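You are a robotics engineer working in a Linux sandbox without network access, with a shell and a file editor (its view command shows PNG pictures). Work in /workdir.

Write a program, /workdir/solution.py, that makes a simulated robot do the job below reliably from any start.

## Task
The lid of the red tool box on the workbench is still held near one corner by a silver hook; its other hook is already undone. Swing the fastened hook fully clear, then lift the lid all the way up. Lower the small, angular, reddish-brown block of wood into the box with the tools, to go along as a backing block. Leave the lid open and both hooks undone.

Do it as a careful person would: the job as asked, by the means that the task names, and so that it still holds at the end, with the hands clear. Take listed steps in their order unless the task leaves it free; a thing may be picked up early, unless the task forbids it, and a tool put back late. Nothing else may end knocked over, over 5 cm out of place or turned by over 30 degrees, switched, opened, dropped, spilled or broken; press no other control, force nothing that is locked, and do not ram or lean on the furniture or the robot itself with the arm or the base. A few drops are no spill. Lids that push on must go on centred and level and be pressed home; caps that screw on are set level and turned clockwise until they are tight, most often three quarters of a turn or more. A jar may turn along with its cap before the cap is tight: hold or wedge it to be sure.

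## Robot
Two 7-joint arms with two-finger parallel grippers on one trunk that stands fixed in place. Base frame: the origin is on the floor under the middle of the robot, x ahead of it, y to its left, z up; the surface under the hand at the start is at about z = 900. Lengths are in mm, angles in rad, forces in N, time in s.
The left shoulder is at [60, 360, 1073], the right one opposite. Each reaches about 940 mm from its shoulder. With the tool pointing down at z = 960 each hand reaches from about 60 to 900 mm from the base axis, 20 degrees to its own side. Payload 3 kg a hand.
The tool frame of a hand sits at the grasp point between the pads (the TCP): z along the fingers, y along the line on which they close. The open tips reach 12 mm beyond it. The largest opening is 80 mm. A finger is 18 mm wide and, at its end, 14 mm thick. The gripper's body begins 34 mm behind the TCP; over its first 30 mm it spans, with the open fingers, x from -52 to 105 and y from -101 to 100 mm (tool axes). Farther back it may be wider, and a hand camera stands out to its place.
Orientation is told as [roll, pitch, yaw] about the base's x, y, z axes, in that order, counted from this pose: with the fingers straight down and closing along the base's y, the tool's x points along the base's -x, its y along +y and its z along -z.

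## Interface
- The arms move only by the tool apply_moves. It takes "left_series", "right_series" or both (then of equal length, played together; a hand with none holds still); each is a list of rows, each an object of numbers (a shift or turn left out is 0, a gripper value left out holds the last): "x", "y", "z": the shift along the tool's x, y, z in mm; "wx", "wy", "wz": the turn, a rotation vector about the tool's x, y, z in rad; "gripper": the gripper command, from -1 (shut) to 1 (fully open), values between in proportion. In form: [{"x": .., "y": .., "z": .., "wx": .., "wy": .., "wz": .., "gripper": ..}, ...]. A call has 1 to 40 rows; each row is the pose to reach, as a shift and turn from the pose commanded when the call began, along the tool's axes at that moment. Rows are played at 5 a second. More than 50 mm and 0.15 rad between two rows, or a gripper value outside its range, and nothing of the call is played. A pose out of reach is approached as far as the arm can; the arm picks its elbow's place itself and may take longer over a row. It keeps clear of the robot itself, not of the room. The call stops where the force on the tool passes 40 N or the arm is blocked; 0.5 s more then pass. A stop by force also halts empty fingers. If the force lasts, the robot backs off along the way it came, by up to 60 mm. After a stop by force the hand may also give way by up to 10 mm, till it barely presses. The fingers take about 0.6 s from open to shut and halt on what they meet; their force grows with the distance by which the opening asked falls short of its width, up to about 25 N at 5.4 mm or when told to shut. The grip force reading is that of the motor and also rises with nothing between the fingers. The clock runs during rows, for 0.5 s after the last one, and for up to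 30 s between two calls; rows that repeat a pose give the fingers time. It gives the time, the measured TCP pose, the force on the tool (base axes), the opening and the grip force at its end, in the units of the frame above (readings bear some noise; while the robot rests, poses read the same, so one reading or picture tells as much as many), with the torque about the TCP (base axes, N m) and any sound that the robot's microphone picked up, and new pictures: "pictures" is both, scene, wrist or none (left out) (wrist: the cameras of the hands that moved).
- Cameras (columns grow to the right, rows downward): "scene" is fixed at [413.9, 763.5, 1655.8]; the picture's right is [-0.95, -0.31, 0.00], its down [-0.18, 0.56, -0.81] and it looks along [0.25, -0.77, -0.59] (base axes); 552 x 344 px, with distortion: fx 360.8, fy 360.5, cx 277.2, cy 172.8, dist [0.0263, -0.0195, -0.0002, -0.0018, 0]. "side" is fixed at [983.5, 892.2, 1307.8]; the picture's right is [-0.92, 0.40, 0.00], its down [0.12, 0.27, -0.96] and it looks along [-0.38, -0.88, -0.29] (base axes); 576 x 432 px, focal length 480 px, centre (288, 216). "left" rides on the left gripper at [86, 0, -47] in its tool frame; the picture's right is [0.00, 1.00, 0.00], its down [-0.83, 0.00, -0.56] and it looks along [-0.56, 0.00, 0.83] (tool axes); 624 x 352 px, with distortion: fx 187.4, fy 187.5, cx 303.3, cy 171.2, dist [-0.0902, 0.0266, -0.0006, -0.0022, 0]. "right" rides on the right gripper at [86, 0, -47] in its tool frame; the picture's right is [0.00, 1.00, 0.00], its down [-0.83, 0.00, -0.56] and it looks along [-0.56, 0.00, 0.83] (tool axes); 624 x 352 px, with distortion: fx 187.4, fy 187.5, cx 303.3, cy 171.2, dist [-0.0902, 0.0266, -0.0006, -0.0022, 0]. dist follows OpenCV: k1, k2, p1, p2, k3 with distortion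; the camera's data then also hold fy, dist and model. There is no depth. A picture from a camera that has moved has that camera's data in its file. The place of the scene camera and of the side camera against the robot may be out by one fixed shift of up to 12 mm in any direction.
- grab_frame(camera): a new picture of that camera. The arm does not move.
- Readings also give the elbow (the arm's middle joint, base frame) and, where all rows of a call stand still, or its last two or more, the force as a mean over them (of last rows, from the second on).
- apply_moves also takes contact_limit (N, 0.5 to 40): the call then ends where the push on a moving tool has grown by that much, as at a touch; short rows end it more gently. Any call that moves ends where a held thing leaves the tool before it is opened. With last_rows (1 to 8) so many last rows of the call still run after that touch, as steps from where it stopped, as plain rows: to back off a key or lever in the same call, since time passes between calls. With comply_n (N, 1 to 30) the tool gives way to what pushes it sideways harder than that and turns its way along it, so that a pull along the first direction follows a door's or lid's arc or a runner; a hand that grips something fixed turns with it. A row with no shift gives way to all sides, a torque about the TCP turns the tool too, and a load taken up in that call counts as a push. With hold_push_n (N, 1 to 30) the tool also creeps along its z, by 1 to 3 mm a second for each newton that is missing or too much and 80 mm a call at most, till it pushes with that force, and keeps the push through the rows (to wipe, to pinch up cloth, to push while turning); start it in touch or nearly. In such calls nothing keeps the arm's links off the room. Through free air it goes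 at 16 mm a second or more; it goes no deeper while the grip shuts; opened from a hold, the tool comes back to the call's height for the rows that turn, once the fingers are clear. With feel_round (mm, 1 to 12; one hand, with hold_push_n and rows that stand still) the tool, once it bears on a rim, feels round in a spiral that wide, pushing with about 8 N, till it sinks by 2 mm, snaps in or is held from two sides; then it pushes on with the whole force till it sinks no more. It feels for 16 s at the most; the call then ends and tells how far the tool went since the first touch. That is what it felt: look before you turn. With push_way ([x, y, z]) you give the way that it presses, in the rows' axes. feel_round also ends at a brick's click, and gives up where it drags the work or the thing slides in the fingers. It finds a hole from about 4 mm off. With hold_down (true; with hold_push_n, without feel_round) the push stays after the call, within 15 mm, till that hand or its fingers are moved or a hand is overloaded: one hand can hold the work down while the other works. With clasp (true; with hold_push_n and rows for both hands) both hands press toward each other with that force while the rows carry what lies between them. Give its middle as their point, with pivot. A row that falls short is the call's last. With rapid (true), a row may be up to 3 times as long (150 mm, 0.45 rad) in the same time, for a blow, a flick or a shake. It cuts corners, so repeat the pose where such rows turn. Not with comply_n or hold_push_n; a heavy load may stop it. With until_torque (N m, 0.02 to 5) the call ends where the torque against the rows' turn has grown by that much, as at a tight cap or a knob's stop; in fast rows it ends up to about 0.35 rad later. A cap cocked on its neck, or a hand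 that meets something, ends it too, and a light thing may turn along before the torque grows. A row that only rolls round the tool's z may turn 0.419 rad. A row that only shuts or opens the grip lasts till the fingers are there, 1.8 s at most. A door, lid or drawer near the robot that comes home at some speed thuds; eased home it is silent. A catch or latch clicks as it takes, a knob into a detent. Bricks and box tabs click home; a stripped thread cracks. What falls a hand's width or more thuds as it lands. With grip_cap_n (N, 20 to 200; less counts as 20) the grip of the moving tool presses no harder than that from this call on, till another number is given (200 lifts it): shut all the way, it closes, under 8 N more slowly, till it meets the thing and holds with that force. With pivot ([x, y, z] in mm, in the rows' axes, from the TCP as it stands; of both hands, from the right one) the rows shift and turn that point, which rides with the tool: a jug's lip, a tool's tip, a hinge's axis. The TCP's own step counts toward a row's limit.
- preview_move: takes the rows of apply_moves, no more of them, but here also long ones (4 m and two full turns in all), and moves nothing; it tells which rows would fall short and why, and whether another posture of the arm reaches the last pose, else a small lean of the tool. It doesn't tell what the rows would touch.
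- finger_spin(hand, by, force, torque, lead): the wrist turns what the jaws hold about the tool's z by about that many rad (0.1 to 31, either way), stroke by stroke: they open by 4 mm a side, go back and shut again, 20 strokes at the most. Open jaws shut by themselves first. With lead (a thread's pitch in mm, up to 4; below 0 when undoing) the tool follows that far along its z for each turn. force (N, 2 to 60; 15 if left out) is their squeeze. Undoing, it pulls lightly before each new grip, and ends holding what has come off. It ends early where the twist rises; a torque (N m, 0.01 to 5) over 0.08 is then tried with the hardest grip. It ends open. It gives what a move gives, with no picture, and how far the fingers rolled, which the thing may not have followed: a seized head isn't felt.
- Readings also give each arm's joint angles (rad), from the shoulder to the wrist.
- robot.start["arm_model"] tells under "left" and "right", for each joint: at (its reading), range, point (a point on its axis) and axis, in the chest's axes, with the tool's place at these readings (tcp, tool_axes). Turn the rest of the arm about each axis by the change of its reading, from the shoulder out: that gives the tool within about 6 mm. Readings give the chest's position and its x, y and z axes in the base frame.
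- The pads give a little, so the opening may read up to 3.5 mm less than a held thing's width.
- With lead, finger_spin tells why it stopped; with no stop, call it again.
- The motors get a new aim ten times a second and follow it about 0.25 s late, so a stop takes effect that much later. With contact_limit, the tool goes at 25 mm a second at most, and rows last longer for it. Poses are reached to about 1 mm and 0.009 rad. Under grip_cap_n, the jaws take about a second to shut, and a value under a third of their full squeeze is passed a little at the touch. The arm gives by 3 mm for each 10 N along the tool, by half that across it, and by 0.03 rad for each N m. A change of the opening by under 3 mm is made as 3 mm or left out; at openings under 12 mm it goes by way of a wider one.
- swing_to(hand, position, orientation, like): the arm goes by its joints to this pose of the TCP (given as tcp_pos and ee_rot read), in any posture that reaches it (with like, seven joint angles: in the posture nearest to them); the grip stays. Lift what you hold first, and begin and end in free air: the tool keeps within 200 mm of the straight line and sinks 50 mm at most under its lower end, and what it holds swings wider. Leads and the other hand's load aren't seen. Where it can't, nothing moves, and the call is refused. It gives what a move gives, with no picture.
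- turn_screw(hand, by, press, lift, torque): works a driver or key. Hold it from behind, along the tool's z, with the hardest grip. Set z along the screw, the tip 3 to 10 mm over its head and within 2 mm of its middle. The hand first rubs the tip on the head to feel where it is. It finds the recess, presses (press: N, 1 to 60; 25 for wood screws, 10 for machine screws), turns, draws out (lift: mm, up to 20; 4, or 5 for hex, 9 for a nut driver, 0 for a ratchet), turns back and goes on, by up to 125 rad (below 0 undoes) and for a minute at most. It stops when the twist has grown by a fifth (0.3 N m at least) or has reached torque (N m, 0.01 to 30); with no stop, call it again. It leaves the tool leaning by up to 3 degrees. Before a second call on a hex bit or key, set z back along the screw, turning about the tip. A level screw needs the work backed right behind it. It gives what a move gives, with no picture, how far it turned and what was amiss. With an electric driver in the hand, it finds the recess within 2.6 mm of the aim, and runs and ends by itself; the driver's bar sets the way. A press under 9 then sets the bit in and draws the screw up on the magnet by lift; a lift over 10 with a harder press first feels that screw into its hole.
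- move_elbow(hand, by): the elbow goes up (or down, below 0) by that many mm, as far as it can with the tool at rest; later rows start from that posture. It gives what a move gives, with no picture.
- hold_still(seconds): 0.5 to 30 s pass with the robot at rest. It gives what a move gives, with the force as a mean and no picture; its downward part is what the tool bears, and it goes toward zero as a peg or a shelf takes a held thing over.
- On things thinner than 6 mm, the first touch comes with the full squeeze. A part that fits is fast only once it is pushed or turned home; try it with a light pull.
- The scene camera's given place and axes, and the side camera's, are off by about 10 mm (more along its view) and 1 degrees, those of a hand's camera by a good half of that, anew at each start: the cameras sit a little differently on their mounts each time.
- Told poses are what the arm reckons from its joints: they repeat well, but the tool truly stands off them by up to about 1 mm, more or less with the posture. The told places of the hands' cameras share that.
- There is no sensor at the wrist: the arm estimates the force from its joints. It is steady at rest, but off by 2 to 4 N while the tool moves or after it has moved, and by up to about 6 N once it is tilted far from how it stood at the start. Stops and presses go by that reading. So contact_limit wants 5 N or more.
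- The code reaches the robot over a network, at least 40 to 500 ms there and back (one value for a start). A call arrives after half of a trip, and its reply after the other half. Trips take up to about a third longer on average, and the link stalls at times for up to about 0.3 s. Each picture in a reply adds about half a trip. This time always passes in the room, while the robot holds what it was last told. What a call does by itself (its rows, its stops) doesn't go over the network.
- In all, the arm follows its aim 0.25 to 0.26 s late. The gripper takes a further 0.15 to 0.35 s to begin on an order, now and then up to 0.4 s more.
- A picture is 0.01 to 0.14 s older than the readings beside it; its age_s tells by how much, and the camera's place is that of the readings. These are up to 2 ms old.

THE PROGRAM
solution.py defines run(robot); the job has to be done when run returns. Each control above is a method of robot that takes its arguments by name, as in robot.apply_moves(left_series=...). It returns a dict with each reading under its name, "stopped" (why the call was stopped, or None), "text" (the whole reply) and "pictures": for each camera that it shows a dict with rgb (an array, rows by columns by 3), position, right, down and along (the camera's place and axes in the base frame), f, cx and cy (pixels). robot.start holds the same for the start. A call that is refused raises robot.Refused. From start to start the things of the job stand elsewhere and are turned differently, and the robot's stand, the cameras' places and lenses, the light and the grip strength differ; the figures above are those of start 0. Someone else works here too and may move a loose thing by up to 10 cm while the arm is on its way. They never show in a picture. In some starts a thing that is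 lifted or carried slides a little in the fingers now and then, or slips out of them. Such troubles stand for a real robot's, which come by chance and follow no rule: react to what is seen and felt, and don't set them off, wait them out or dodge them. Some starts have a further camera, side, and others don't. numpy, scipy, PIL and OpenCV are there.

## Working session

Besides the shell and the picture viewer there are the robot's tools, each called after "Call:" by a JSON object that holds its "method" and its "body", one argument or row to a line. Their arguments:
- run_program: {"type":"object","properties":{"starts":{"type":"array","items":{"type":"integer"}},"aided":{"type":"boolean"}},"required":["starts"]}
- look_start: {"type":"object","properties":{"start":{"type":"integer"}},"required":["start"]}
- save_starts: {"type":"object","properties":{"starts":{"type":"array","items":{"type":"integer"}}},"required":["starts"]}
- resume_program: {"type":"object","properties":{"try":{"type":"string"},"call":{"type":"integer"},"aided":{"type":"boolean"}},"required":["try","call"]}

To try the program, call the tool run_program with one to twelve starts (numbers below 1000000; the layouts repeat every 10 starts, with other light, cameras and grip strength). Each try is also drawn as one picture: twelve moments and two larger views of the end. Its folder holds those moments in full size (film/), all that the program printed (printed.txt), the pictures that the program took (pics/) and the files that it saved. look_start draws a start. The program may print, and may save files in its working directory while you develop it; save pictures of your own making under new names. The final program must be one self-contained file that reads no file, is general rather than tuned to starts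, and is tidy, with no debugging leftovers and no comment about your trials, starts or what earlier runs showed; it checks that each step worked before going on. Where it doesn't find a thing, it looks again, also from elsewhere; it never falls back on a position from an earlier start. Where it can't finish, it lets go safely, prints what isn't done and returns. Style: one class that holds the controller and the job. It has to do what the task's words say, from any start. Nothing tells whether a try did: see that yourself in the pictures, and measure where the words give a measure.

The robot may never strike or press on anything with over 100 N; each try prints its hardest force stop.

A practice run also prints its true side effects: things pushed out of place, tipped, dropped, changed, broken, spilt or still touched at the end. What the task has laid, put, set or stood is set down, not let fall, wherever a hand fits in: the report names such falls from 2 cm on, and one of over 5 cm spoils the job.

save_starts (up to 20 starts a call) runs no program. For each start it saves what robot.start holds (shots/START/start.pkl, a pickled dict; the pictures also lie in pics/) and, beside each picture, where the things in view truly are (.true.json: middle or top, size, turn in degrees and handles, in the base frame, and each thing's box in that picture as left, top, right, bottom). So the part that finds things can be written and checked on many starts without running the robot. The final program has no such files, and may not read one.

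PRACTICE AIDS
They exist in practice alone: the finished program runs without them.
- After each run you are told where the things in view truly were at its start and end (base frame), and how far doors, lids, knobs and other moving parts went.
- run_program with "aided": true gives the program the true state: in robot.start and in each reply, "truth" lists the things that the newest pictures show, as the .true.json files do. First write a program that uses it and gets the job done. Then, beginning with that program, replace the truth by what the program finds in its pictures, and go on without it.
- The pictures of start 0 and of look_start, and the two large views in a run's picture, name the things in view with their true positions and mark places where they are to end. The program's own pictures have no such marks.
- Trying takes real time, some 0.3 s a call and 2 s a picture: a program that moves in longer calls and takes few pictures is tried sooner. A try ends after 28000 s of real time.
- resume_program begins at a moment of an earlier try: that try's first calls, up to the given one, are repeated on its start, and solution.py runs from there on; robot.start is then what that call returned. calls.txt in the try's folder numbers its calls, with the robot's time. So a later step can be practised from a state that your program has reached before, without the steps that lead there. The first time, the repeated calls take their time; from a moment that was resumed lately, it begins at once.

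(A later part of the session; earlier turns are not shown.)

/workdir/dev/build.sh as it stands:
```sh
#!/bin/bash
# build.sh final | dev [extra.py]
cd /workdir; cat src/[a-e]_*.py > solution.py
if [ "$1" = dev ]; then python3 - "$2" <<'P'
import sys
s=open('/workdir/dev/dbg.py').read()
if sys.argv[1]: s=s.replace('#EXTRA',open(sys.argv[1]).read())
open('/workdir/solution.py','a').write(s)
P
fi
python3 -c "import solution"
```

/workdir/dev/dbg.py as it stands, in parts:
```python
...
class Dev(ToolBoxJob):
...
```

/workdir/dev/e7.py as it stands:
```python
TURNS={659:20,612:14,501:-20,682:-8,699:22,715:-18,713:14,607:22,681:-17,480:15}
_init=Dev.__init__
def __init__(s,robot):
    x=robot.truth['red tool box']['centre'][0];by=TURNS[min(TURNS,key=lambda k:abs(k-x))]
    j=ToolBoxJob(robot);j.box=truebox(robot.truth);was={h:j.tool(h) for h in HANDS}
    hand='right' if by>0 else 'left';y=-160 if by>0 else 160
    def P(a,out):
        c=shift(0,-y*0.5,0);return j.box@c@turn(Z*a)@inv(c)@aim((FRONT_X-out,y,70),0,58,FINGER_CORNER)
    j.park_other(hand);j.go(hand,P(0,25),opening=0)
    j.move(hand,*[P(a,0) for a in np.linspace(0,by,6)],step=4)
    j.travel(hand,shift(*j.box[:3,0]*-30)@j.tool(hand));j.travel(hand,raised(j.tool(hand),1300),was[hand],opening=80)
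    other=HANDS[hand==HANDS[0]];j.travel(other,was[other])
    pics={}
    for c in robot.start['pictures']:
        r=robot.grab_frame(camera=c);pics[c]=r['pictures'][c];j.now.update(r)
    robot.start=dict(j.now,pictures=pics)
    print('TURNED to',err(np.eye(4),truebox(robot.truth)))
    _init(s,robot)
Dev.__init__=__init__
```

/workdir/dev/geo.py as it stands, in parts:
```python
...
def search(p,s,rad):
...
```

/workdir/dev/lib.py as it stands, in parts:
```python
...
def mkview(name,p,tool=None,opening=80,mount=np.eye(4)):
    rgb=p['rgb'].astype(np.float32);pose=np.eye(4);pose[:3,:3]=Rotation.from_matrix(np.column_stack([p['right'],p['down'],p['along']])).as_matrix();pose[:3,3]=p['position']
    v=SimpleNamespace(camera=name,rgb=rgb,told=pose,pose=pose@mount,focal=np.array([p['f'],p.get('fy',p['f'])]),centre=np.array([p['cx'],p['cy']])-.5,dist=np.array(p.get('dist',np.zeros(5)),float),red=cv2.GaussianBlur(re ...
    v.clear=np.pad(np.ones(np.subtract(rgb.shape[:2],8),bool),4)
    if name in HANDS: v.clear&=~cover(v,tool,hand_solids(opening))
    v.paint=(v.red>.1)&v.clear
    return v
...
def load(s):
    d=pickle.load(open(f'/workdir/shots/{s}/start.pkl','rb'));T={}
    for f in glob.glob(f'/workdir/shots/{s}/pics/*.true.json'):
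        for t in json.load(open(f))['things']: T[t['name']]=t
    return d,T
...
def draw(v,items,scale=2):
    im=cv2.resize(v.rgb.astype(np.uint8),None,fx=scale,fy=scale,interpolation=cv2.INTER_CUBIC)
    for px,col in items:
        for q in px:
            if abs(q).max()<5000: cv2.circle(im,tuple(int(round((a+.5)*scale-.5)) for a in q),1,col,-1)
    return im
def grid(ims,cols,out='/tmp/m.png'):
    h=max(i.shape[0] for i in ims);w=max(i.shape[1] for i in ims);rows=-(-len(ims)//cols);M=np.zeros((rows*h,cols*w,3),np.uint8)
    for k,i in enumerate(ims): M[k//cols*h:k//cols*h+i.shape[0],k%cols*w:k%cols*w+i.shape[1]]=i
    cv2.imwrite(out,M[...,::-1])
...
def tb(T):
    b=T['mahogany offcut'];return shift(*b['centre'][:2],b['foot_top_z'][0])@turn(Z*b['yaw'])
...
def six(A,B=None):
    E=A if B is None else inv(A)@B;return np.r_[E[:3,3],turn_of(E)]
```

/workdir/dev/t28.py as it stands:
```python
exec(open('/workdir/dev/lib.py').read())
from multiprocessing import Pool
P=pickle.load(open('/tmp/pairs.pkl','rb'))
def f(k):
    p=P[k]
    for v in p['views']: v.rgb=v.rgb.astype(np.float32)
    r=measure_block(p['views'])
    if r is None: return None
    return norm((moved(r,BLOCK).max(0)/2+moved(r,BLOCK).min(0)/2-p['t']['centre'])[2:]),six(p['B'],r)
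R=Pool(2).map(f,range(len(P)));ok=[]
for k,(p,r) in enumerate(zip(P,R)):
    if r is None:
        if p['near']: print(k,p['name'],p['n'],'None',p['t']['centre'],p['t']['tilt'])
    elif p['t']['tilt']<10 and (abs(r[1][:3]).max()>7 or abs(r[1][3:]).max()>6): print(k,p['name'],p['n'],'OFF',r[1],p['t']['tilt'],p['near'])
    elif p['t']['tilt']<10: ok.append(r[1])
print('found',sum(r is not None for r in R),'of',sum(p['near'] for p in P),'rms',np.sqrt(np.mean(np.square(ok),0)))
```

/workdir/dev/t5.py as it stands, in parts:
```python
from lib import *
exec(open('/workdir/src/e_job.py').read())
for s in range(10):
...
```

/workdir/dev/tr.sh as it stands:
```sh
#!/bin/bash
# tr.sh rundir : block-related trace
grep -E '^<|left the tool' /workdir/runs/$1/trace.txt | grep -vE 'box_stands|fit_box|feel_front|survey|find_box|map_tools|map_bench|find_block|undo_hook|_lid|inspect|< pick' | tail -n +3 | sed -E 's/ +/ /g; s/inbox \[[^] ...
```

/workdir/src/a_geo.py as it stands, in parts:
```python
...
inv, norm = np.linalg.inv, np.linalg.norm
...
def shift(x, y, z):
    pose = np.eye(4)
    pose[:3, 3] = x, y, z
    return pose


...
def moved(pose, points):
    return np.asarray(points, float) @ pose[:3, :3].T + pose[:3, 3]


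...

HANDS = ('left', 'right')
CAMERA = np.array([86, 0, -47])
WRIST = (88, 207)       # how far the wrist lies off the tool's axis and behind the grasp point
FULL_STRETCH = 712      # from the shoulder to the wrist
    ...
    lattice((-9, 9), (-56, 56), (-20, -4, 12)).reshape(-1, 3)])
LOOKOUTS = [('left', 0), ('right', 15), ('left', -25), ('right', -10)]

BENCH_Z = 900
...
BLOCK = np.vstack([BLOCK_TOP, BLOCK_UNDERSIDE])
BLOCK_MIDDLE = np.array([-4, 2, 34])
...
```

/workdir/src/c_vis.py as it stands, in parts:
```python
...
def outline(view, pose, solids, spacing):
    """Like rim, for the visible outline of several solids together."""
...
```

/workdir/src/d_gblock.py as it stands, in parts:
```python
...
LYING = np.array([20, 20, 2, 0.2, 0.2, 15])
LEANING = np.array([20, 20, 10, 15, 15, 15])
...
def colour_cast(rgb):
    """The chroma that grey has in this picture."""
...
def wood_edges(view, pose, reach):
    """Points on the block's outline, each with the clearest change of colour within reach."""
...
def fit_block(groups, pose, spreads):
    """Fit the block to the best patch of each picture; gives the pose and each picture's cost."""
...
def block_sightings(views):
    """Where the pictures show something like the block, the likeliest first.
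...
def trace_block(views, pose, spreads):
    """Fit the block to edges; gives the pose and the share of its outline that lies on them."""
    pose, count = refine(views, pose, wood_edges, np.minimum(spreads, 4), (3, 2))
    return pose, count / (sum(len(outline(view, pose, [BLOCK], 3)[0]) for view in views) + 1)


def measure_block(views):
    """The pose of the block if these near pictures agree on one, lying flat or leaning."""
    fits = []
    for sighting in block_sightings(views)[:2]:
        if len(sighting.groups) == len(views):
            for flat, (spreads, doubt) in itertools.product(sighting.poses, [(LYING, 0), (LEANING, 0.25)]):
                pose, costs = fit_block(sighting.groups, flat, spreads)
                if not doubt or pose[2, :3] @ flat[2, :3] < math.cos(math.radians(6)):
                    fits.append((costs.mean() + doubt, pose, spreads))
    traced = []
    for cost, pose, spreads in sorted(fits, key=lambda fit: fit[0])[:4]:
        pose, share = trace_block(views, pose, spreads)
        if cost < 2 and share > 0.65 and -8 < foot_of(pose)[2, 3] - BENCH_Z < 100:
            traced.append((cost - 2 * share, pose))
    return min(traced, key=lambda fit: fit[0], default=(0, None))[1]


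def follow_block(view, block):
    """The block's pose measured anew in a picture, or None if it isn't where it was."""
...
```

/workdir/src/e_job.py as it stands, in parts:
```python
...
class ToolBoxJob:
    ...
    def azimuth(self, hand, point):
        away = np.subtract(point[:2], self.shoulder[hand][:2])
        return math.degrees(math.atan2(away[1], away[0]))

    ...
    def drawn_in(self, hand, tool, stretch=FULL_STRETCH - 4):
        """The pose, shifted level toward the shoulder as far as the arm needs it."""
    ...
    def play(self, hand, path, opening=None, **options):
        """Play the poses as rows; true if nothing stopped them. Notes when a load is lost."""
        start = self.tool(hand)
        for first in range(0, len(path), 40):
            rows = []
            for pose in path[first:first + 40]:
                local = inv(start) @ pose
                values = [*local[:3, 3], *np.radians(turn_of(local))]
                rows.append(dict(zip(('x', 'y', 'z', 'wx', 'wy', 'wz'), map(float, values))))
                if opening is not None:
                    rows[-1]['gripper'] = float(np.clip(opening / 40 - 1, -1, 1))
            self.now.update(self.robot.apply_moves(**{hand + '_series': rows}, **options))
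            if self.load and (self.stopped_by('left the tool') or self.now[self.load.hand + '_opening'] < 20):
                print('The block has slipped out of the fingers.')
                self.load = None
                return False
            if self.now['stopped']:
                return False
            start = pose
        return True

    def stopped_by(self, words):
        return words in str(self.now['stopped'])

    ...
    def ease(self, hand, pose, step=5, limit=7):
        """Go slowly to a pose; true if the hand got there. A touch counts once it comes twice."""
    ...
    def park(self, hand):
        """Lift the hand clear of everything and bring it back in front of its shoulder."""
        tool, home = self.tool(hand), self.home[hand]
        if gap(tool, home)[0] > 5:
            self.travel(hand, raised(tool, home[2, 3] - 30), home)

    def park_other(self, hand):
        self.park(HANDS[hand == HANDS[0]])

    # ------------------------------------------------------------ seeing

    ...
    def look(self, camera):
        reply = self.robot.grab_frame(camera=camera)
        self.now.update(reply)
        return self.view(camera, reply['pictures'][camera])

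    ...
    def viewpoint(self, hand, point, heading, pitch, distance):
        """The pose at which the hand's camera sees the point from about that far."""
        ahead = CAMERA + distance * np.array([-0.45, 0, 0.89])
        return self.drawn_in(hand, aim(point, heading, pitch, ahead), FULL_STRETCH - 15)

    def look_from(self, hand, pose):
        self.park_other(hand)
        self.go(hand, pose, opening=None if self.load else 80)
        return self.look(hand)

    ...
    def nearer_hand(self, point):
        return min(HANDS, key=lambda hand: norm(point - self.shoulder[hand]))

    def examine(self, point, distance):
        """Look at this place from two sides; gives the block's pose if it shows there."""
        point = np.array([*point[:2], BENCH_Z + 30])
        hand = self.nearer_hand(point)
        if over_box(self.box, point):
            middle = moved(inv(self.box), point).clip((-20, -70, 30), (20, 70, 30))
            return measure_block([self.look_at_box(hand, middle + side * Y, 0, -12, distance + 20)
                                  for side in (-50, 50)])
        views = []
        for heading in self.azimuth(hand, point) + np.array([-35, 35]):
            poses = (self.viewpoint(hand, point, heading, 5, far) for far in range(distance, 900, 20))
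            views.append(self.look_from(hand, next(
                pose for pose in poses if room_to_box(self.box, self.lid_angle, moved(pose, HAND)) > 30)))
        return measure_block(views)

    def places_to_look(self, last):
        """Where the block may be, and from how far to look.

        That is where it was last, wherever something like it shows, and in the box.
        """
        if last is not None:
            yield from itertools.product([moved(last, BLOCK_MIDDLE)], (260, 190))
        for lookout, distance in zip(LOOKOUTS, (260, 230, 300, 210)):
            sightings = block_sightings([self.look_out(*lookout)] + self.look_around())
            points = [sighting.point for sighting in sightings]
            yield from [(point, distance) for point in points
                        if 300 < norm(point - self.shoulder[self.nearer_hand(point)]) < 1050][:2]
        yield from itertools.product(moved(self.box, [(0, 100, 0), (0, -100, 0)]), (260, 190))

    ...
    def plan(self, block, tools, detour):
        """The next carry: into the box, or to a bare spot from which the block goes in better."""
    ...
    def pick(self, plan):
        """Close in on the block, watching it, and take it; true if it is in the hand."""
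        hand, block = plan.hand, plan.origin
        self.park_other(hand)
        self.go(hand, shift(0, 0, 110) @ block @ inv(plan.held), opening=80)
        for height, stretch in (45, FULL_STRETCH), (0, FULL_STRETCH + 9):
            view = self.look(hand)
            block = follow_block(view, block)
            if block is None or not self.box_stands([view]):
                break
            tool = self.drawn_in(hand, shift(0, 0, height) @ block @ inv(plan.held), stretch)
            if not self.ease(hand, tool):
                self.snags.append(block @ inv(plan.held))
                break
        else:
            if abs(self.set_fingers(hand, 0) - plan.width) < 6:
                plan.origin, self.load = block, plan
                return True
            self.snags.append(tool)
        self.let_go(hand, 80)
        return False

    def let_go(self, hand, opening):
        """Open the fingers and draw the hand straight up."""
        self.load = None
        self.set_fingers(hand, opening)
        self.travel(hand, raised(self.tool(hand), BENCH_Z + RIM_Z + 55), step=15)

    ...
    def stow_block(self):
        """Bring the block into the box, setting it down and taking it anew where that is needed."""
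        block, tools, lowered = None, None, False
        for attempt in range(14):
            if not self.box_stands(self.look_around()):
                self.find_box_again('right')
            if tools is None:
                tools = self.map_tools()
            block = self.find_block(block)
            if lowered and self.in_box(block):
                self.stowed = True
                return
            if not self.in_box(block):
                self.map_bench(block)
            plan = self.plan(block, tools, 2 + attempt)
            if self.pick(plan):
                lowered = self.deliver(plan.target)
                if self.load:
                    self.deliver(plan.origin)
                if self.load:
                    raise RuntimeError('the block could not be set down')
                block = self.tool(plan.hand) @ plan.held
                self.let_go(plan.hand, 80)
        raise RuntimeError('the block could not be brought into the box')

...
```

```bash
cd /workdir; python3 - <<'P'
def sub(path, old, new):
    s=open(path).read()
    assert s.count(old)==1, (path, old, s.count(old))
    open(path,'w').write(s.replace(old,new))
B='src/d_gblock.py';J='src/e_job.py';A='src/a_geo.py'
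sub(B,'''    """The pose of the block if these near pictures agree on one, lying flat or leaning."""
    fits = []
    for sighting in block_sightings(views)[:2]:
        if len(sighting.groups) == len(views):
            for flat, (spreads, doubt) in itertools.product(sighting.poses, [(LYING, 0), (LEANING, 0.25)]):
                pose, costs = fit_block(sighting.groups, flat, spreads)
                if not doubt or pose[2, :3] @ flat[2, :3] < math.cos(math.radians(6)):
                    fits.append((costs.mean() + doubt, pose, spreads))
''','''    """The pose of the block if these near pictures agree on one, lying flat or leaning.

    Where it lies flat, glare may take part of its patch from one picture; edges must still fit.
    """
    fits = []
    for sighting in block_sightings(views)[:2]:
        for flat in sighting.poses if len(sighting.groups) == len(views) else ():
            pose, costs = fit_block(sighting.groups, flat, LYING)
            fits.append((costs.clip(0, 2.8).mean(), pose, LYING))
            pose, costs = fit_block(sighting.groups, flat, LEANING)
            if pose[2, :3] @ flat[2, :3] < math.cos(math.radians(6)):
                fits.append((costs.mean() + 0.4, pose, LEANING))
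''')
sub(A,'''LOOKOUTS = [('left', 0), ('right', 15), ('left', -25), ('right', -10)]
''','''
# Looks over the whole bench, as a hand and a heading.
LOOKOUTS = [('left', 0), ('right', 15), ('left', -25), ('right', -10)]

# Near looks at one place: whether by the farther hand, from which sides, the pitch and the distance.
# In the nearest and steepest, the hand's shadow takes the glare off pale wood.
SIGHTS = [(False, (-35, 35), 5, 260), (False, (-35, 35), -15, 190), (True, (0, 60), 5, 210),
          (False, (-70, -10), -5, 210)]
''')
sub(J,'''    def examine(self, point, distance):
        """Look at this place from two sides; gives the block's pose if it shows there."""
        point = np.array([*point[:2], BENCH_Z + 30])
        hand = self.nearer_hand(point)
''','''    def examine(self, point, sight):
        """Look at this place from two sides; gives the block's pose if it shows there."""
        farther, sides, pitch, distance = sight
        point = np.array([*point[:2], BENCH_Z + 30])
        hand = self.nearer_hand(point)
        if farther and norm(point - self.shoulder[OTHER[hand]]) < 880:
            hand = OTHER[hand]
''')
sub(J,'''        for heading in self.azimuth(hand, point) + np.array([-35, 35]):
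            poses = (self.viewpoint(hand, point, heading, 5, far) for far in range(distance, 900, 20))
''','''        for heading in self.azimuth(hand, point) + np.array(sides):
            poses = (self.viewpoint(hand, point, heading, pitch, far) for far in range(distance, 900, 20))
''')
sub(J,'"""Where the block may be, and from how far to look.','"""Where the block may be, and how to look there.')
sub(J,"itertools.product([moved(last, BLOCK_MIDDLE)], (260, 190))","itertools.product([moved(last, BLOCK_MIDDLE)], SIGHTS[:3])")
sub(J,"for lookout, distance in zip(LOOKOUTS, (260, 230, 300, 210)):","for lookout, sight in zip(LOOKOUTS, SIGHTS):")
sub(J,"yield from [(point, distance) for point in points","yield from [(point, sight) for point in points")
sub(J,"(0, -100, 0)]), (260, 190))","(0, -100, 0)]), SIGHTS[:2])")
sub(A,"HANDS = ('left', 'right')\n","HANDS = ('left', 'right')\nOTHER = {'left': 'right', 'right': 'left'}\n")
sub(J,'''    def park_other(self, hand):
        self.park(HANDS[hand == HANDS[0]])

''','')
s=open(J).read();open(J,'w').write(s.replace('self.park_other(hand)','self.park(OTHER[hand])'))
sub(J,'''            tool = self.drawn_in(hand, shift(0, 0, height) @ block @ inv(plan.held), stretch)
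            if not self.ease(hand, tool):
                self.snags.append(block @ inv(plan.held))
                break
''','''            if not self.ease(hand, self.drawn_in(hand, shift(0, 0, height) @ block @ inv(plan.held), stretch)):
                break
''')
sub(J,'''                return True
            self.snags.append(tool)
        self.let_go(hand, 80)
''','''                return True
        self.snags.append(plan.origin @ inv(plan.held))
        self.let_go(hand, 80)
''')
sub(J,"for attempt in range(14):","for attempt in range(20):")
P
awk 'length>110{print FILENAME": "FNR": "length}' src/*.py; OMP_NUM_THREADS=1 python3 dev/t28.py;  python3 - <<'P'
import numpy as np
np.set_printoptions(precision=2,suppress=True,linewidth=170)
R=np.load('/tmp/cands.npy');R=R[(R[:,9]>-8)]
o=R[(R[:,1]>60)&(R[:,7]==0)&(R[:,5]<1.8)];print(o[np.argsort(-o[:,8])][:4])
P
```

```text
src/e_job.py: 471: 111
25 012_start36 122 OFF [ 6.55  3.29  3.52  3.22 -7.11 -0.02] 0 True
44 014_start39 91 OFF [ 6.02  0.95  6.22  2.53 -6.45 -3.18] 3 True
49 015_start41 90 OFF [ 1.14 15.94  4.6  17.64 -1.68  0.9 ] 0 True
86 020_start70 90 None [619.0, 104.0, 930.0] 0
87 020_start70 94 None [619.0, 104.0, 930.0] 0
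88 020_start70 102 None [619.0, 104.0, 930.0] 0
89 020_start70 106 None [619.0, 104.0, 930.0] 0
92 020_start70 128 None [619.0, 104.0, 930.0] 0
94 020_start70 142 None [619.0, 104.0, 930.0] 0
101 020_start71 90 OFF [ 0.25 18.18  0.48 18.23 -0.08  1.8 ] 0 True
123 020_start77 112 None [844.0, 242.0, 933.0] 0
130 020_start77 204 None [732.0, 102.0, 933.0] 4
147 020_start81 90 OFF [ 2.91 19.28  3.58 18.65 -4.04  0.71] 0 True
found 131 of 139 rms [1.29 1.06 1.78 0.77 0.65 0.68]
[[139.   901.43 874.68 158.27   0.     1.37   7.18   0.     0.56   1.74]
 [ 85.   902.73 916.08 142.58   0.     1.78  22.04   0.     0.53   0.44]
 [110.   846.35 854.08 119.57   0.     1.02   7.35   0.     0.53   0.6 ]
 [110.   847.31 855.46 120.     0.     1.11   7.2    0.     0.53   0.46]]
```

```bash
cd /workdir; python3 - <<'P'
def sub(path, old, new):
    s=open(path).read()
    assert s.count(old)==1, (path, old, s.count(old))
    open(path,'w').write(s.replace(old,new))
sub('src/d_gblock.py',"if cost < 2 and share > 0.65 and","if cost < 2 and share > 0.55 + 0.09 * cost and")
sub('src/e_job.py','''            if not self.ease(hand, self.drawn_in(hand, shift(0, 0, height) @ block @ inv(plan.held), stretch)):
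''','''            tool = shift(0, 0, height) @ block @ inv(plan.held)
            if not self.ease(hand, self.drawn_in(hand, tool, stretch)):
''')
P
awk 'length>110{print FILENAME": "FNR": "length}' src/*.py; OMP_NUM_THREADS=1 python3 dev/t28.py | grep -v OFF
cat > dev/t31.py <<'P'
exec(open('/workdir/dev/lib.py').read())
old=pickle.load(open('/workdir/runs/020_start70/log.pkl','rb'));mounts=old[-1]['mounts'];grey={}
for l in old:
    if l['cam'] not in grey: grey[l['cam']]=colour_cast(l['pic']['rgb'])
V={}
for l in pickle.load(open('/workdir/runs/021_start70/log.pkl','rb')):
    v=mkview(l['cam'],l['pic'],l['tool'],l['opening'],mounts[l['cam']]);v.grey=grey[l['cam']];V[l['stage']]=v;B=tb(l['truth'])
for h,p,d,a,b in [('left',-15,190,-35,35),('right',5,190,0,70),('right',5,260,0,70),('left',5,190,-70,0),('left',-15,190,-70,0)]:
    r=measure_block([V[h,p,d,a],V[h,p,d,b]]);print(h,p,d,a,b,None if r is None else six(B,r))
print('follow',[follow_block(v,B) is not None for k,v in V.items() if k[2]<200])
P
python3 dev/t31.py; sed -i 's/j.park_other(hand)/j.park(OTHER[hand])/' dev/e7.py; dev/build.sh dev
```

```text
86 020_start70 90 None [619.0, 104.0, 930.0] 0
87 020_start70 94 None [619.0, 104.0, 930.0] 0
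88 020_start70 102 None [619.0, 104.0, 930.0] 0
89 020_start70 106 None [619.0, 104.0, 930.0] 0
90 020_start70 116 None [619.0, 104.0, 930.0] 0
92 020_start70 128 None [619.0, 104.0, 930.0] 0
94 020_start70 142 None [619.0, 104.0, 930.0] 0
123 020_start77 112 None [844.0, 242.0, 933.0] 0
found 131 of 139 rms [1.29 1.06 1.79 0.77 0.65 0.67]
left -15 190 -35 35 None
right 5 190 0 70 [-1.97 -1.11 -0.18  0.1  -0.07  0.06]
right 5 260 0 70 [-1.67 -0.78 -0.66  0.06 -0.02  0.19]
left 5 190 -70 0 None
left -15 190 -70 0 [-1.4  -0.87 -1.52  0.03  0.01 -0.41]
follow [True, True, True, True, True, True, True, True, True, False, True, True, True, True, True, True, True, True, True, True]
```

```bash
cd /workdir; grep -E '^< survey' runs/020_start70/trace.txt; cat >> dev/t31.py <<'P'
ims=[]
for h,p,d,a,b in [('left',-15,190,-35,35),('left',5,190,-70,0)]:
    W=[V[h,p,d,a],V[h,p,d,b]];s=block_sightings(W)[0]
    F=sorted([(c.mean(),c,pose) for pose,c in (fit_block(s.groups,f,LYING) for f in s.poses)],key=lambda x:x[0])[0]
    pose,share=trace_block(W,F[2],LYING);print(F[1],share,six(B,pose),[(round(float(trace_block([v],pose,LYING)[1]),2),six(B,trace_block([v],pose,LYING)[0])) for v in W])
    for v in W:
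        px=outline(v,pose,[BLOCK],3)[1];e=wood_edges(v,pose,2);im=draw(v,[(px,(0,0,255)),(e[1],(0,160,0))],3);c=(px.mean(0)*3).astype(int)
        ims.append(im[max(0,c[1]-170):c[1]+170,c[0]-160:c[0]+160])
grid(ims,4)
P
python3 dev/t31.py | tail -2
```

```text
< survey (13.7s) box err [ 0.8  0.  -0.9  0.   0.   0.2] hooks [-1.5 76.2] left [-1.7 -2.6  1.   0.  -0.4  0.2] right [-0.9  1.  -3.8  0.6 -0.8  0. ] scene [ 2.  -1.   9.2 -0.1  0.2 -0.2] side [ 0.1  4.3 13.4 -0.3  0.1 -0.3]
[0.61 0.43] 0.5233160621761658 [ 1.89 -0.5  -0.74  0.03 -0.03  1.12] [(0.71, array([-0.4 , -1.67,  0.34,  0.04, -0.02, -0.56])), (0.74, array([ 2.06, -0.53, -0.92,  0.03, -0.05,  1.32]))]
[1.23 2.09] 0.6775956284153005 [-1.   -0.46 -1.31  0.13  0.02  0.05] [(0.69, array([-1.54, -1.05,  0.03,  0.2 ,  0.03, -0.24])), (0.84, array([ 0.47, -1.12, -1.23,  0.14,  0.06,  0.49]))]
```

View /tmp/m.png

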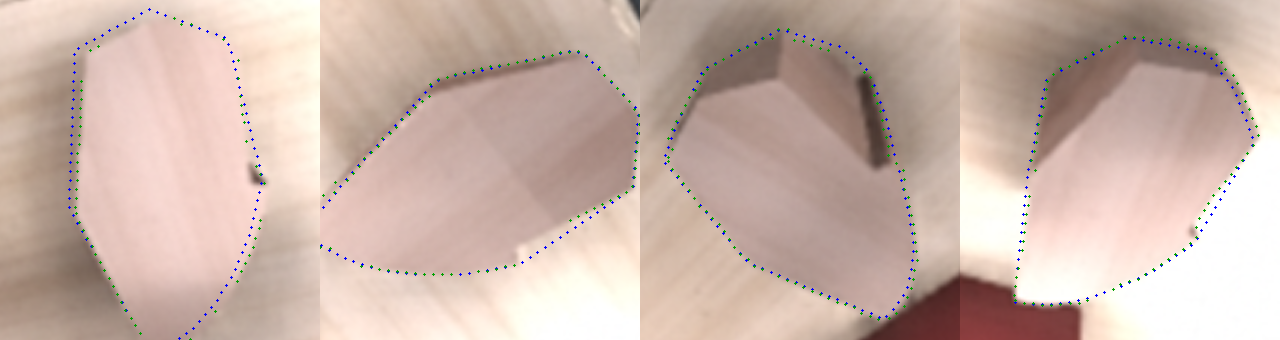

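```bash
cd /workdir; python3 - <<'P'
import numpy as np
np.set_printoptions(precision=2,suppress=True,linewidth=170)
R=np.load('/tmp/cands.npy');R=R[(R[:,9]>-8)]
cost=np.where(R[:,7]==0,(R[:,5].clip(0,2.8)+R[:,6].clip(0,2.8))/2,(R[:,5]+R[:,6])/2+.4)
for a,b in (.55,.09),(.4,.17):
    m=np.minimum(R[:,8]-a-b*cost,(2-cost)*.2);T=np.c_[R[:,0],R[:,3],cost,R[:,8],m]
    o=T[R[:,1]>60];print(a,b,'other things, nearest to passing',o[np.argsort(-o[:,4])][:3].tolist().__repr__()[:0],o[np.argsort(-o[:,4])][:3])
o=np.c_[cost,R[:,8]][R[:,1]>60];print('lowest cost of other things',o[np.argsort(o[:,0])][:5].T)
P
sed -i 's/share > 0.55 + 0.09 \* cost/share > 0.4 + 0.17 * cost/' src/d_gblock.py; OMP_NUM_THREADS=1 python3 dev/t28.py; python3 dev/t31.py | head -5; dev/build.sh dev
```

```text
0.55 0.09 other things, nearest to passing  [[137.   115.4    2.43   0.74  -0.09]
 [137.   106.47   2.38   0.64  -0.13]
 [ 41.   108.28   2.8    0.65  -0.16]]
0.4 0.17 other things, nearest to passing  [[137.   115.4    2.43   0.74  -0.09]
 [137.   106.47   2.38   0.64  -0.17]
 [139.   158.27   2.09   0.56  -0.19]]
lowest cost of other things [[1.38 1.7  1.72 1.75 1.76]
 [0.35 0.37 0.4  0.41 0.43]]
25 012_start36 122 OFF [ 6.55  3.29  3.52  3.22 -7.11 -0.02] 0 True
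44 014_start39 91 OFF [ 6.02  0.95  6.22  2.53 -6.45 -3.18] 3 True
49 015_start41 90 OFF [ 1.14 15.94  4.6  17.64 -1.68  0.9 ] 0 True
86 020_start70 90 None [619.0, 104.0, 930.0] 0
87 020_start70 94 None [619.0, 104.0, 930.0] 0
88 020_start70 102 None [619.0, 104.0, 930.0] 0
89 020_start70 106 None [619.0, 104.0, 930.0] 0
90 020_start70 116 None [619.0, 104.0, 930.0] 0
92 020_start70 128 None [619.0, 104.0, 930.0] 0
94 020_start70 142 None [619.0, 104.0, 930.0] 0
101 020_start71 90 OFF [ 0.25 18.18  0.48 18.23 -0.08  1.8 ] 0 True
123 020_start77 112 None [844.0, 242.0, 933.0] 0
147 020_start81 90 OFF [ 2.91 19.28  3.58 18.65 -4.04  0.71] 0 True
found 131 of 139 rms [1.29 1.06 1.79 0.77 0.65 0.67]
left -15 190 -35 35 [ 1.89 -0.5  -0.74  0.03 -0.03  1.12]
right 5 190 0 70 [-1.97 -1.11 -0.18  0.1  -0.07  0.06]
right 5 260 0 70 [-1.67 -0.78 -0.66  0.06 -0.02  0.19]
left 5 190 -70 0 None
left -15 190 -70 0 [-1.4  -0.87 -1.52  0.03  0.01 -0.41]
```

```bash
cd /workdir; cat > dev/e8.py <<'P'
_find=Dev.find_block
def find_block(s,last):
    b=_find(s,last)
    for sight in SIGHTS[1:]: s.examine(moved(b,BLOCK_MIDDLE),sight)
    return b
Dev.find_block=find_block
P
dev/build.sh dev dev/e8.py
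```

```text
(no output)
```

Call:
{"method": "run_program", "body": {
  "starts": [70,73,82,85,88],
  "aided": true
}}

```text
start 70: the program ran to its end; ended at 360 s after 170 calls; force stops 0; side effects: none; picture: runs/022_start70/film.png
truly, at the start (base frame, mm): right tool box hook middle [501.0, -145.0, 1007.0], turned to 0.0 degrees (shut 0.0, open 80.0); red tool box lid middle [659.0, -159.0, 1049.0], turned to -0.0 degrees (shut 0.0, open 105.0); mahogany offcut middle [882.0, 373.0, 933.0], turned -180.0 degrees; red tool box middle [659.0, -160.0, 957.0], turned -47.0 degrees; left tool box hook middle [637.0, -17.0, 988.0], turned to 80.0 degrees (shut 0.0, open 80.0)
truly, at the end (base frame, mm): right tool box hook middle [492.0, -155.0, 988.0], turned to 80.0 degrees (shut 0.0, open 80.0); red tool box lid middle [781.0, -288.0, 1118.0], turned to 105.0 degrees (shut 0.0, open 105.0); mahogany offcut middle [748.0, -77.0, 934.0], turned -135.0 degrees; red tool box middle [659.0, -160.0, 957.0], turned -46.0 degrees
truly, parts that move: right tool box hook turns from 0 (shut) to 80 (open) degrees: 0 at the start, 0 to 80 on the way, 80 at the end; red tool box lid turns from 0 (shut) to 105 (open) degrees: -0 at the start, -0 to 105 on the way, 105 at the end; left tool box hook turns from 0 (shut) to 80 (open) degrees: 80 at the start, 80 to 80 on the way, 80 at the end; outer handscrew handle turns from 0 (shut) to 360 (open) degrees: -0 at the start, -0 to -0 on the way, -0 at the end; blue bar clamp pad slides from 0 (shut) to 25 (open) mm: -0 at the start, -0 to -0 on the way, -0 at the end; handscrew jaw turns from -12 (shut) to 38 (open) degrees: -0 at the start, -0 to -0 on the way, -0 at the end; inner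 handscrew handle turns from 0 (shut) to 360 (open) degrees: -0 at the start, -0 to -0 on the way, 0 at the end; blue bar clamp jaw slides from 0 (shut) to 420 (open) mm: 0 at the start, 0 to 0 on the way, 0 at the end
Done: both hooks are undone, the lid is open and the block is in the box.

start 73: the program ran to its end; ended at 322 s after 158 calls; force stops 0; side effects: none; picture: runs/022_start73/film.png
truly, at the start (base frame, mm): right tool box hook middle [554.0, -73.0, 1007.0], turned to 0.0 degrees (shut 0.0, open 80.0); red tool box lid middle [682.0, -166.0, 1049.0], turned to -0.0 degrees (shut 0.0, open 105.0); mahogany offcut middle [850.0, 255.0, 933.0], turned -149.0 degrees; red tool box middle [682.0, -166.0, 957.0], turned -77.0 degrees; left tool box hook middle [737.0, -32.0, 988.0], turned to 80.0 degrees (shut 0.0, open 80.0)
truly, at the end (base frame, mm): right tool box hook middle [542.0, -76.0, 988.0], turned to 80.0 degrees (shut 0.0, open 80.0); red tool box lid middle [721.0, -339.0, 1118.0], turned to 105.0 degrees (shut 0.0, open 105.0); mahogany offcut middle [799.0, -137.0, 934.0], turned -169.0 degrees; red tool box middle [682.0, -166.0, 957.0], turned -77.0 degrees
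truly, parts that move: right tool box hook turns from 0 (shut) to 80 (open) degrees: 0 at the start, 0 to 80 on the way, 80 at the end; red tool box lid turns from 0 (shut) to 105 (open) degrees: -0 at the start, -0 to 105 on the way, 105 at the end; left tool box hook turns from 0 (shut) to 80 (open) degrees: 80 at the start, 80 to 80 on the way, 80 at the end; outer handscrew handle turns from 0 (shut) to 360 (open) degrees: -0 at the start, -0 to -0 on the way, -0 at the end; handscrew jaw turns from -12 (shut) to 38 (open) degrees: -0 at the start, -0 to -0 on the way, -0 at the end; inner handscrew handle turns from 0 (shut) to 360 (open) degrees: -0 at the start, -0 to -0 on the way, 0 at the end; blue bar clamp pad slides from 0 (shut) to 25 (open) mm: -0 at the start, -0 to -0 on the way, -0 at the end; blue bar clamp jaw slides from 0 (shut) to 420 (open) mm: 0 at the start, 0 to 0 on the way, 0 at the end
The block has slipped out of the fingers.
Done: both hooks are undone, the lid is open and the block is in the box.

start 82: the program ran to its end; ended at 289 s after 122 calls; force stops 0; side effects: none; picture: runs/022_start82/film.png
truly, at the start (base frame, mm): right tool box hook middle [351.0, 22.0, 1007.0], turned to 0.0 degrees (shut 0.0, open 80.0); red tool box lid middle [501.0, -26.0, 1049.0], turned to -0.0 degrees (shut 0.0, open 105.0); mahogany offcut middle [834.0, 386.0, 933.0], turned -114.0 degrees; red tool box middle [501.0, -26.0, 957.0], turned -59.0 degrees; left tool box hook middle [511.0, 118.0, 988.0], turned to 80.0 degrees (shut 0.0, open 80.0); fret spacing card middle [776.0, 212.0, 902.0], turned 163.0 degrees
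truly, at the end (base frame, mm): right tool box hook middle [340.0, 16.0, 988.0], turned to 80.0 degrees (shut 0.0, open 80.0); red tool box lid middle [592.0, -178.0, 1118.0], turned to 105.0 degrees (shut 0.0, open 105.0); mahogany offcut middle [603.0, 38.0, 934.0], turned -124.0 degrees; red tool box middle [501.0, -26.0, 957.0], turned -59.0 degrees
truly, parts that move: right tool box hook turns from 0 (shut) to 80 (open) degrees: 0 at the start, 0 to 80 on the way, 80 at the end; red tool box lid turns from 0 (shut) to 105 (open) degrees: -0 at the start, -0 to 105 on the way, 105 at the end; left tool box hook turns from 0 (shut) to 80 (open) degrees: 80 at the start, 80 to 80 on the way, 80 at the end; blue bar clamp pad slides from 0 (shut) to 25 (open) mm: -0 at the start, -0 to -0 on the way, -0 at the end; outer handscrew handle turns from 0 (shut) to 360 (open) degrees: -0 at the start, -0 to -0 on the way, -0 at the end; blue bar clamp jaw slides from 0 (shut) to 420 (open) mm: 0 at the start, 0 to 0 on the way, 0 at the end; blue bar clamp handle turns from 0 (shut) to 360 (open) degrees: -0 at the start, -0 to -0 on the way, -0 at the end; grey bar clamp handle turns from 0 (shut) to 360 (open) degrees: 0 at the start, 0 to 0 on the way, 0 at the end
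Done: both hooks are undone, the lid is open and the block is in the box.

start 85: the program ran to its end; ended at 332 s after 164 calls; force stops 0; side effects: none; picture: runs/022_start85/film.png
truly, at the start (base frame, mm): right tool box hook middle [567.0, -108.0, 1007.0], turned to 0.0 degrees (shut 0.0, open 80.0); red tool box lid middle [715.0, -166.0, 1049.0], turned to -0.0 degrees (shut 0.0, open 105.0); mahogany offcut middle [917.0, 320.0, 933.0], turned -150.0 degrees; red tool box middle [715.0, -166.0, 957.0], turned -63.0 degrees; left tool box hook middle [734.0, -23.0, 988.0], turned to 80.0 degrees (shut 0.0, open 80.0)
truly, at the end (base frame, mm): right tool box hook middle [555.0, -115.0, 988.0], turned to 80.0 degrees (shut 0.0, open 80.0); red tool box lid middle [796.0, -324.0, 1118.0], turned to 105.0 degrees (shut 0.0, open 105.0); mahogany offcut middle [823.0, -109.0, 934.0], turned -151.0 degrees; red tool box middle [714.0, -166.0, 957.0], turned -63.0 degrees
truly, parts that move: right tool box hook turns from 0 (shut) to 80 (open) degrees: 0 at the start, 0 to 80 on the way, 80 at the end; red tool box lid turns from 0 (shut) to 105 (open) degrees: -0 at the start, -0 to 105 on the way, 105 at the end; left tool box hook turns from 0 (shut) to 80 (open) degrees: 80 at the start, 80 to 80 on the way, 80 at the end; outer handscrew handle turns from 0 (shut) to 360 (open) degrees: -0 at the start, -0 to -0 on the way, -0 at the end; handscrew jaw turns from -12 (shut) to 38 (open) degrees: -0 at the start, -0 to -0 on the way, -0 at the end; inner handscrew handle turns from 0 (shut) to 360 (open) degrees: -0 at the start, -0 to -0 on the way, 0 at the end; blue bar clamp pad slides from 0 (shut) to 25 (open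) mm: -0 at the start, -0 to -0 on the way, -0 at the end; blue bar clamp handle turns from 0 (shut) to 360 (open) degrees: -0 at the start, -0 to -0 on the way, -0 at the end
Done: both hooks are undone, the lid is open and the block is in the box.

start 88: the program ran to its end; ended at 255 s after 123 calls; force stops 0; side effects: none; picture: runs/022_start88/film.png
truly, at the start (base frame, mm): right tool box hook middle [537.0, -20.0, 1007.0], turned to 0.0 degrees (shut 0.0, open 80.0); red tool box lid middle [681.0, -86.0, 1049.0], turned to -0.0 degrees (shut 0.0, open 105.0); mahogany offcut middle [918.0, 338.0, 933.0], turned -180.0 degrees; red tool box middle [681.0, -87.0, 957.0], turned -66.0 degrees
truly, at the end (base frame, mm): right tool box hook middle [526.0, -25.0, 988.0], turned to 80.0 degrees (shut 0.0, open 80.0); red tool box lid middle [752.0, -249.0, 1118.0], turned to 105.0 degrees (shut 0.0, open 105.0); mahogany offcut middle [793.0, -35.0, 934.0], turned -158.0 degrees; red tool box middle [681.0, -87.0, 957.0], turned -66.0 degrees
truly, parts that move: right tool box hook turns from 0 (shut) to 80 (open) degrees: 0 at the start, 0 to 80 on the way, 80 at the end; red tool box lid turns from 0 (shut) to 105 (open) degrees: -0 at the start, -0 to 105 on the way, 105 at the end; left tool box hook turns from 0 (shut) to 80 (open) degrees: 80 at the start, 80 to 80 on the way, 80 at the end; outer handscrew handle turns from 0 (shut) to 360 (open) degrees: -0 at the start, -0 to -0 on the way, -0 at the end; inner handscrew handle turns from 0 (shut) to 360 (open) degrees: -0 at the start, -0 to -0 on the way, 0 at the end; handscrew jaw turns from -12 (shut) to 38 (open) degrees: -0 at the start, -0 to -0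 on the way, -0 at the end; blue bar clamp pad slides from 0 (shut) to 25 (open) mm: -0 at the start, -0 to -0 on the way, -0 at the end; blue bar clamp jaw slides from 0 (shut) to 420 (open) mm: 0 at the start, 0 to 0 on the way, 0 at the end
Done: both hooks are undone, the lid is open and the block is in the box.
```

```bash
cd /workdir; for d in runs/022_*; do echo $d $(grep '^< examine' $d/trace.txt | python3 -c "
import sys,re
for l in sys.stdin:
    m=re.search(r'err \[([^]]*)\]',l)
    print('None' if 'None' in l else '%.0f/%.0f'%(max(abs(float(x)) for x in m[1].split()[:3]),max(abs(float(x)) for x in m[1].split()[3:])),end=' ')
"); done; grep -hE 'out of reach|blocked' runs/022_*/trace.txt | sed -E 's/F\[.*q\[[^]]*\]//' | cut -c1-200; dev/tr.sh 022_start73 140 | grep -B2 -A3 'left the tool'
```

```text
runs/022_start70 2/0 7/6 2/1 None None 2/1 2/1 2/0 2/1 2/1 0/1 2/0 0/1
runs/022_start73 2/0 1/0 1/0 1/0 5/0 5/1 4/2 5/1 2/0 2/0 2/0 2/0
runs/022_start82 2/2 2/0 3/1 2/0 1/2 1/0 1/2 2/0
runs/022_start85 2/0 None 2/0 0/2 2/0 2/0 2/0 2/0 2/1 2/1 2/1 2/1
runs/022_start88 2/0 None 2/0 2/0 3/1 2/1 1/2 1/1
 [25] 56.9 right n=11 p[ 281.8   62.8 1094.5]  right hand out of reach, approached as far as the arm can: row 3 (row 3: the arm would mee
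< follow_block [ 851. 255.8 903.7 0.1 -0.3 -149.5]  err [-1.2 -0.2 1.7 0.2 0. -0.5] tilt 0
< follow_block [ 851.7 256.1 902.9 0.2 -0.4 -149.2]  err [-2. -0.1 0.9 0.3 0.1 -0.2] tilt 0
 [85] 169.7 left n=16 p[770.3 158.9 976.5] F[ 2.2 -1.7 2.6] op 0.0  stopped in row 8 (left hand): the held thing left the tool
< deliver (0.0s) [699.7 84.5 900. 0. 0. 120. ]  err [ 39.2 67.1 -2. 0. 0. -48. ] tilt 1 -> False
< examine (1.0s) at [771.5 160. 964.5] [749.4 140.2 902.8 -0.1 -0. 168.9]  err [ 0.6 -0.1 4.8 -0. 0.1 -0.1] tilt 4
< examine (1.2s) at [752.9 137.5 936.8] [749.1 139.6 902.9 -0.1 -0.1 167.8]  err [ 0.8 0.6 4.9 -0.1 0. -1.2] tilt 4
```

```bash
cd /workdir; dev/build.sh final; python3 - <<'P'
import ast,re,collections
s=open('solution.py').read();t=ast.parse(s)
used=collections.Counter([n.id for n in ast.walk(t) if isinstance(n,ast.Name) and isinstance(n.ctx,ast.Load)]+[n.attr for n in ast.walk(t) if isinstance(n,ast.Attribute) and isinstance(n.ctx,ast.Load)])
defs=[n.name for n in ast.walk(t) if isinstance(n,(ast.FunctionDef,ast.ClassDef))]+[n.id for n in ast.walk(t) if isinstance(n,ast.Name) and isinstance(n.ctx,ast.Store)]+[n.attr for n in ast.walk(t) if isinstance(n,ast.Attribute) and isinstance(n.ctx,ast.Store)]+[a.asname or a.name for n in ast.walk(t) if isinstance(n,(ast.Import,ast.ImportFrom)) for a in n.names]
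print('unused',sorted({d for d in defs if not used[d]}))
for f in ast.walk(t):
    if isinstance(f,ast.FunctionDef):
        L={n.id for n in ast.walk(f) if isinstance(n,ast.Name) and isinstance(n.ctx,ast.Load)}
        u=[a.arg for a in f.args.args if a.arg not in L]+[n.id for n in ast.walk(f) if isinstance(n,ast.Name) and isinstance(n.ctx,ast.Store) and n.id not in L and n.id!='_']
        if u: print(f.name,u)
print('classes',[n.name for n in ast.walk(t) if isinstance(n,ast.ClassDef)],'lines',s.count('\n'),'max',max(map(len,s.split('\n'))))
print(re.findall(r'.*(?:truth|open\(|pickle|print\(|debug|trial).*',s))
P
sed -n '/    def examine/,/    def grip_cost/p' solution.py
```

```text
unused ['_', '__init__']
chart_bench ['hidden', 'hidden']
classes ['ToolBoxJob'] lines 1340 max 110
["                print('The block has slipped out of the fingers.')", "            print('Done: both hooks are undone, the lid is open and the block is in the box.')", '            print(f\'Not done: {", ".join(step for step, left in steps.items() if left)} ({trouble}).\')']
    def examine(self, point, sight):
        """Look at this place from two sides; gives the block's pose if it shows there."""
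        farther, sides, pitch, distance = sight
        point = np.array([*point[:2], BENCH_Z + 30])
        hand = self.nearer_hand(point)
        if farther and norm(point - self.shoulder[OTHER[hand]]) < 880:
            hand = OTHER[hand]
        if over_box(self.box, point):
            middle = moved(inv(self.box), point).clip((-20, -70, 30), (20, 70, 30))
            return measure_block([self.look_at_box(hand, middle + side * Y, 0, -12, distance + 20)
                                  for side in (-50, 50)])
        views = []
        for heading in self.azimuth(hand, point) + np.array(sides):
            poses = (self.viewpoint(hand, point, heading, pitch, far) for far in range(distance, 900, 20))
            views.append(self.look_from(hand, next(
                pose for pose in poses if room_to_box(self.box, self.lid_angle, moved(pose, HAND)) > 30)))
        return measure_block(views)

    def places_to_look(self, last):
        """Where the block may be, and how to look there.

        That is where it was last, wherever something like it shows, and in the box.
        """
        if last is not None:
            yield from itertools.product([moved(last, BLOCK_MIDDLE)], SIGHTS[:3])
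        for lookout, sight in zip(LOOKOUTS, SIGHTS):
            sightings = block_sightings([self.look_out(*lookout)] + self.look_around())
            points = [sighting.point for sighting in sightings]
            yield from [(point, sight) for point in points
                        if 300 < norm(point - self.shoulder[self.nearer_hand(point)]) < 1050][:2]
        yield from itertools.product(moved(self.box, [(0, 100, 0), (0, -100, 0)]), SIGHTS[:2])

    def find_block(self, last):
        for place in self.places_to_look(last):
            block = self.examine(*place)
            if block is not None:
                return block
        raise RuntimeError('the block was not found')

    def grip_cost(self, hand, tool):
```

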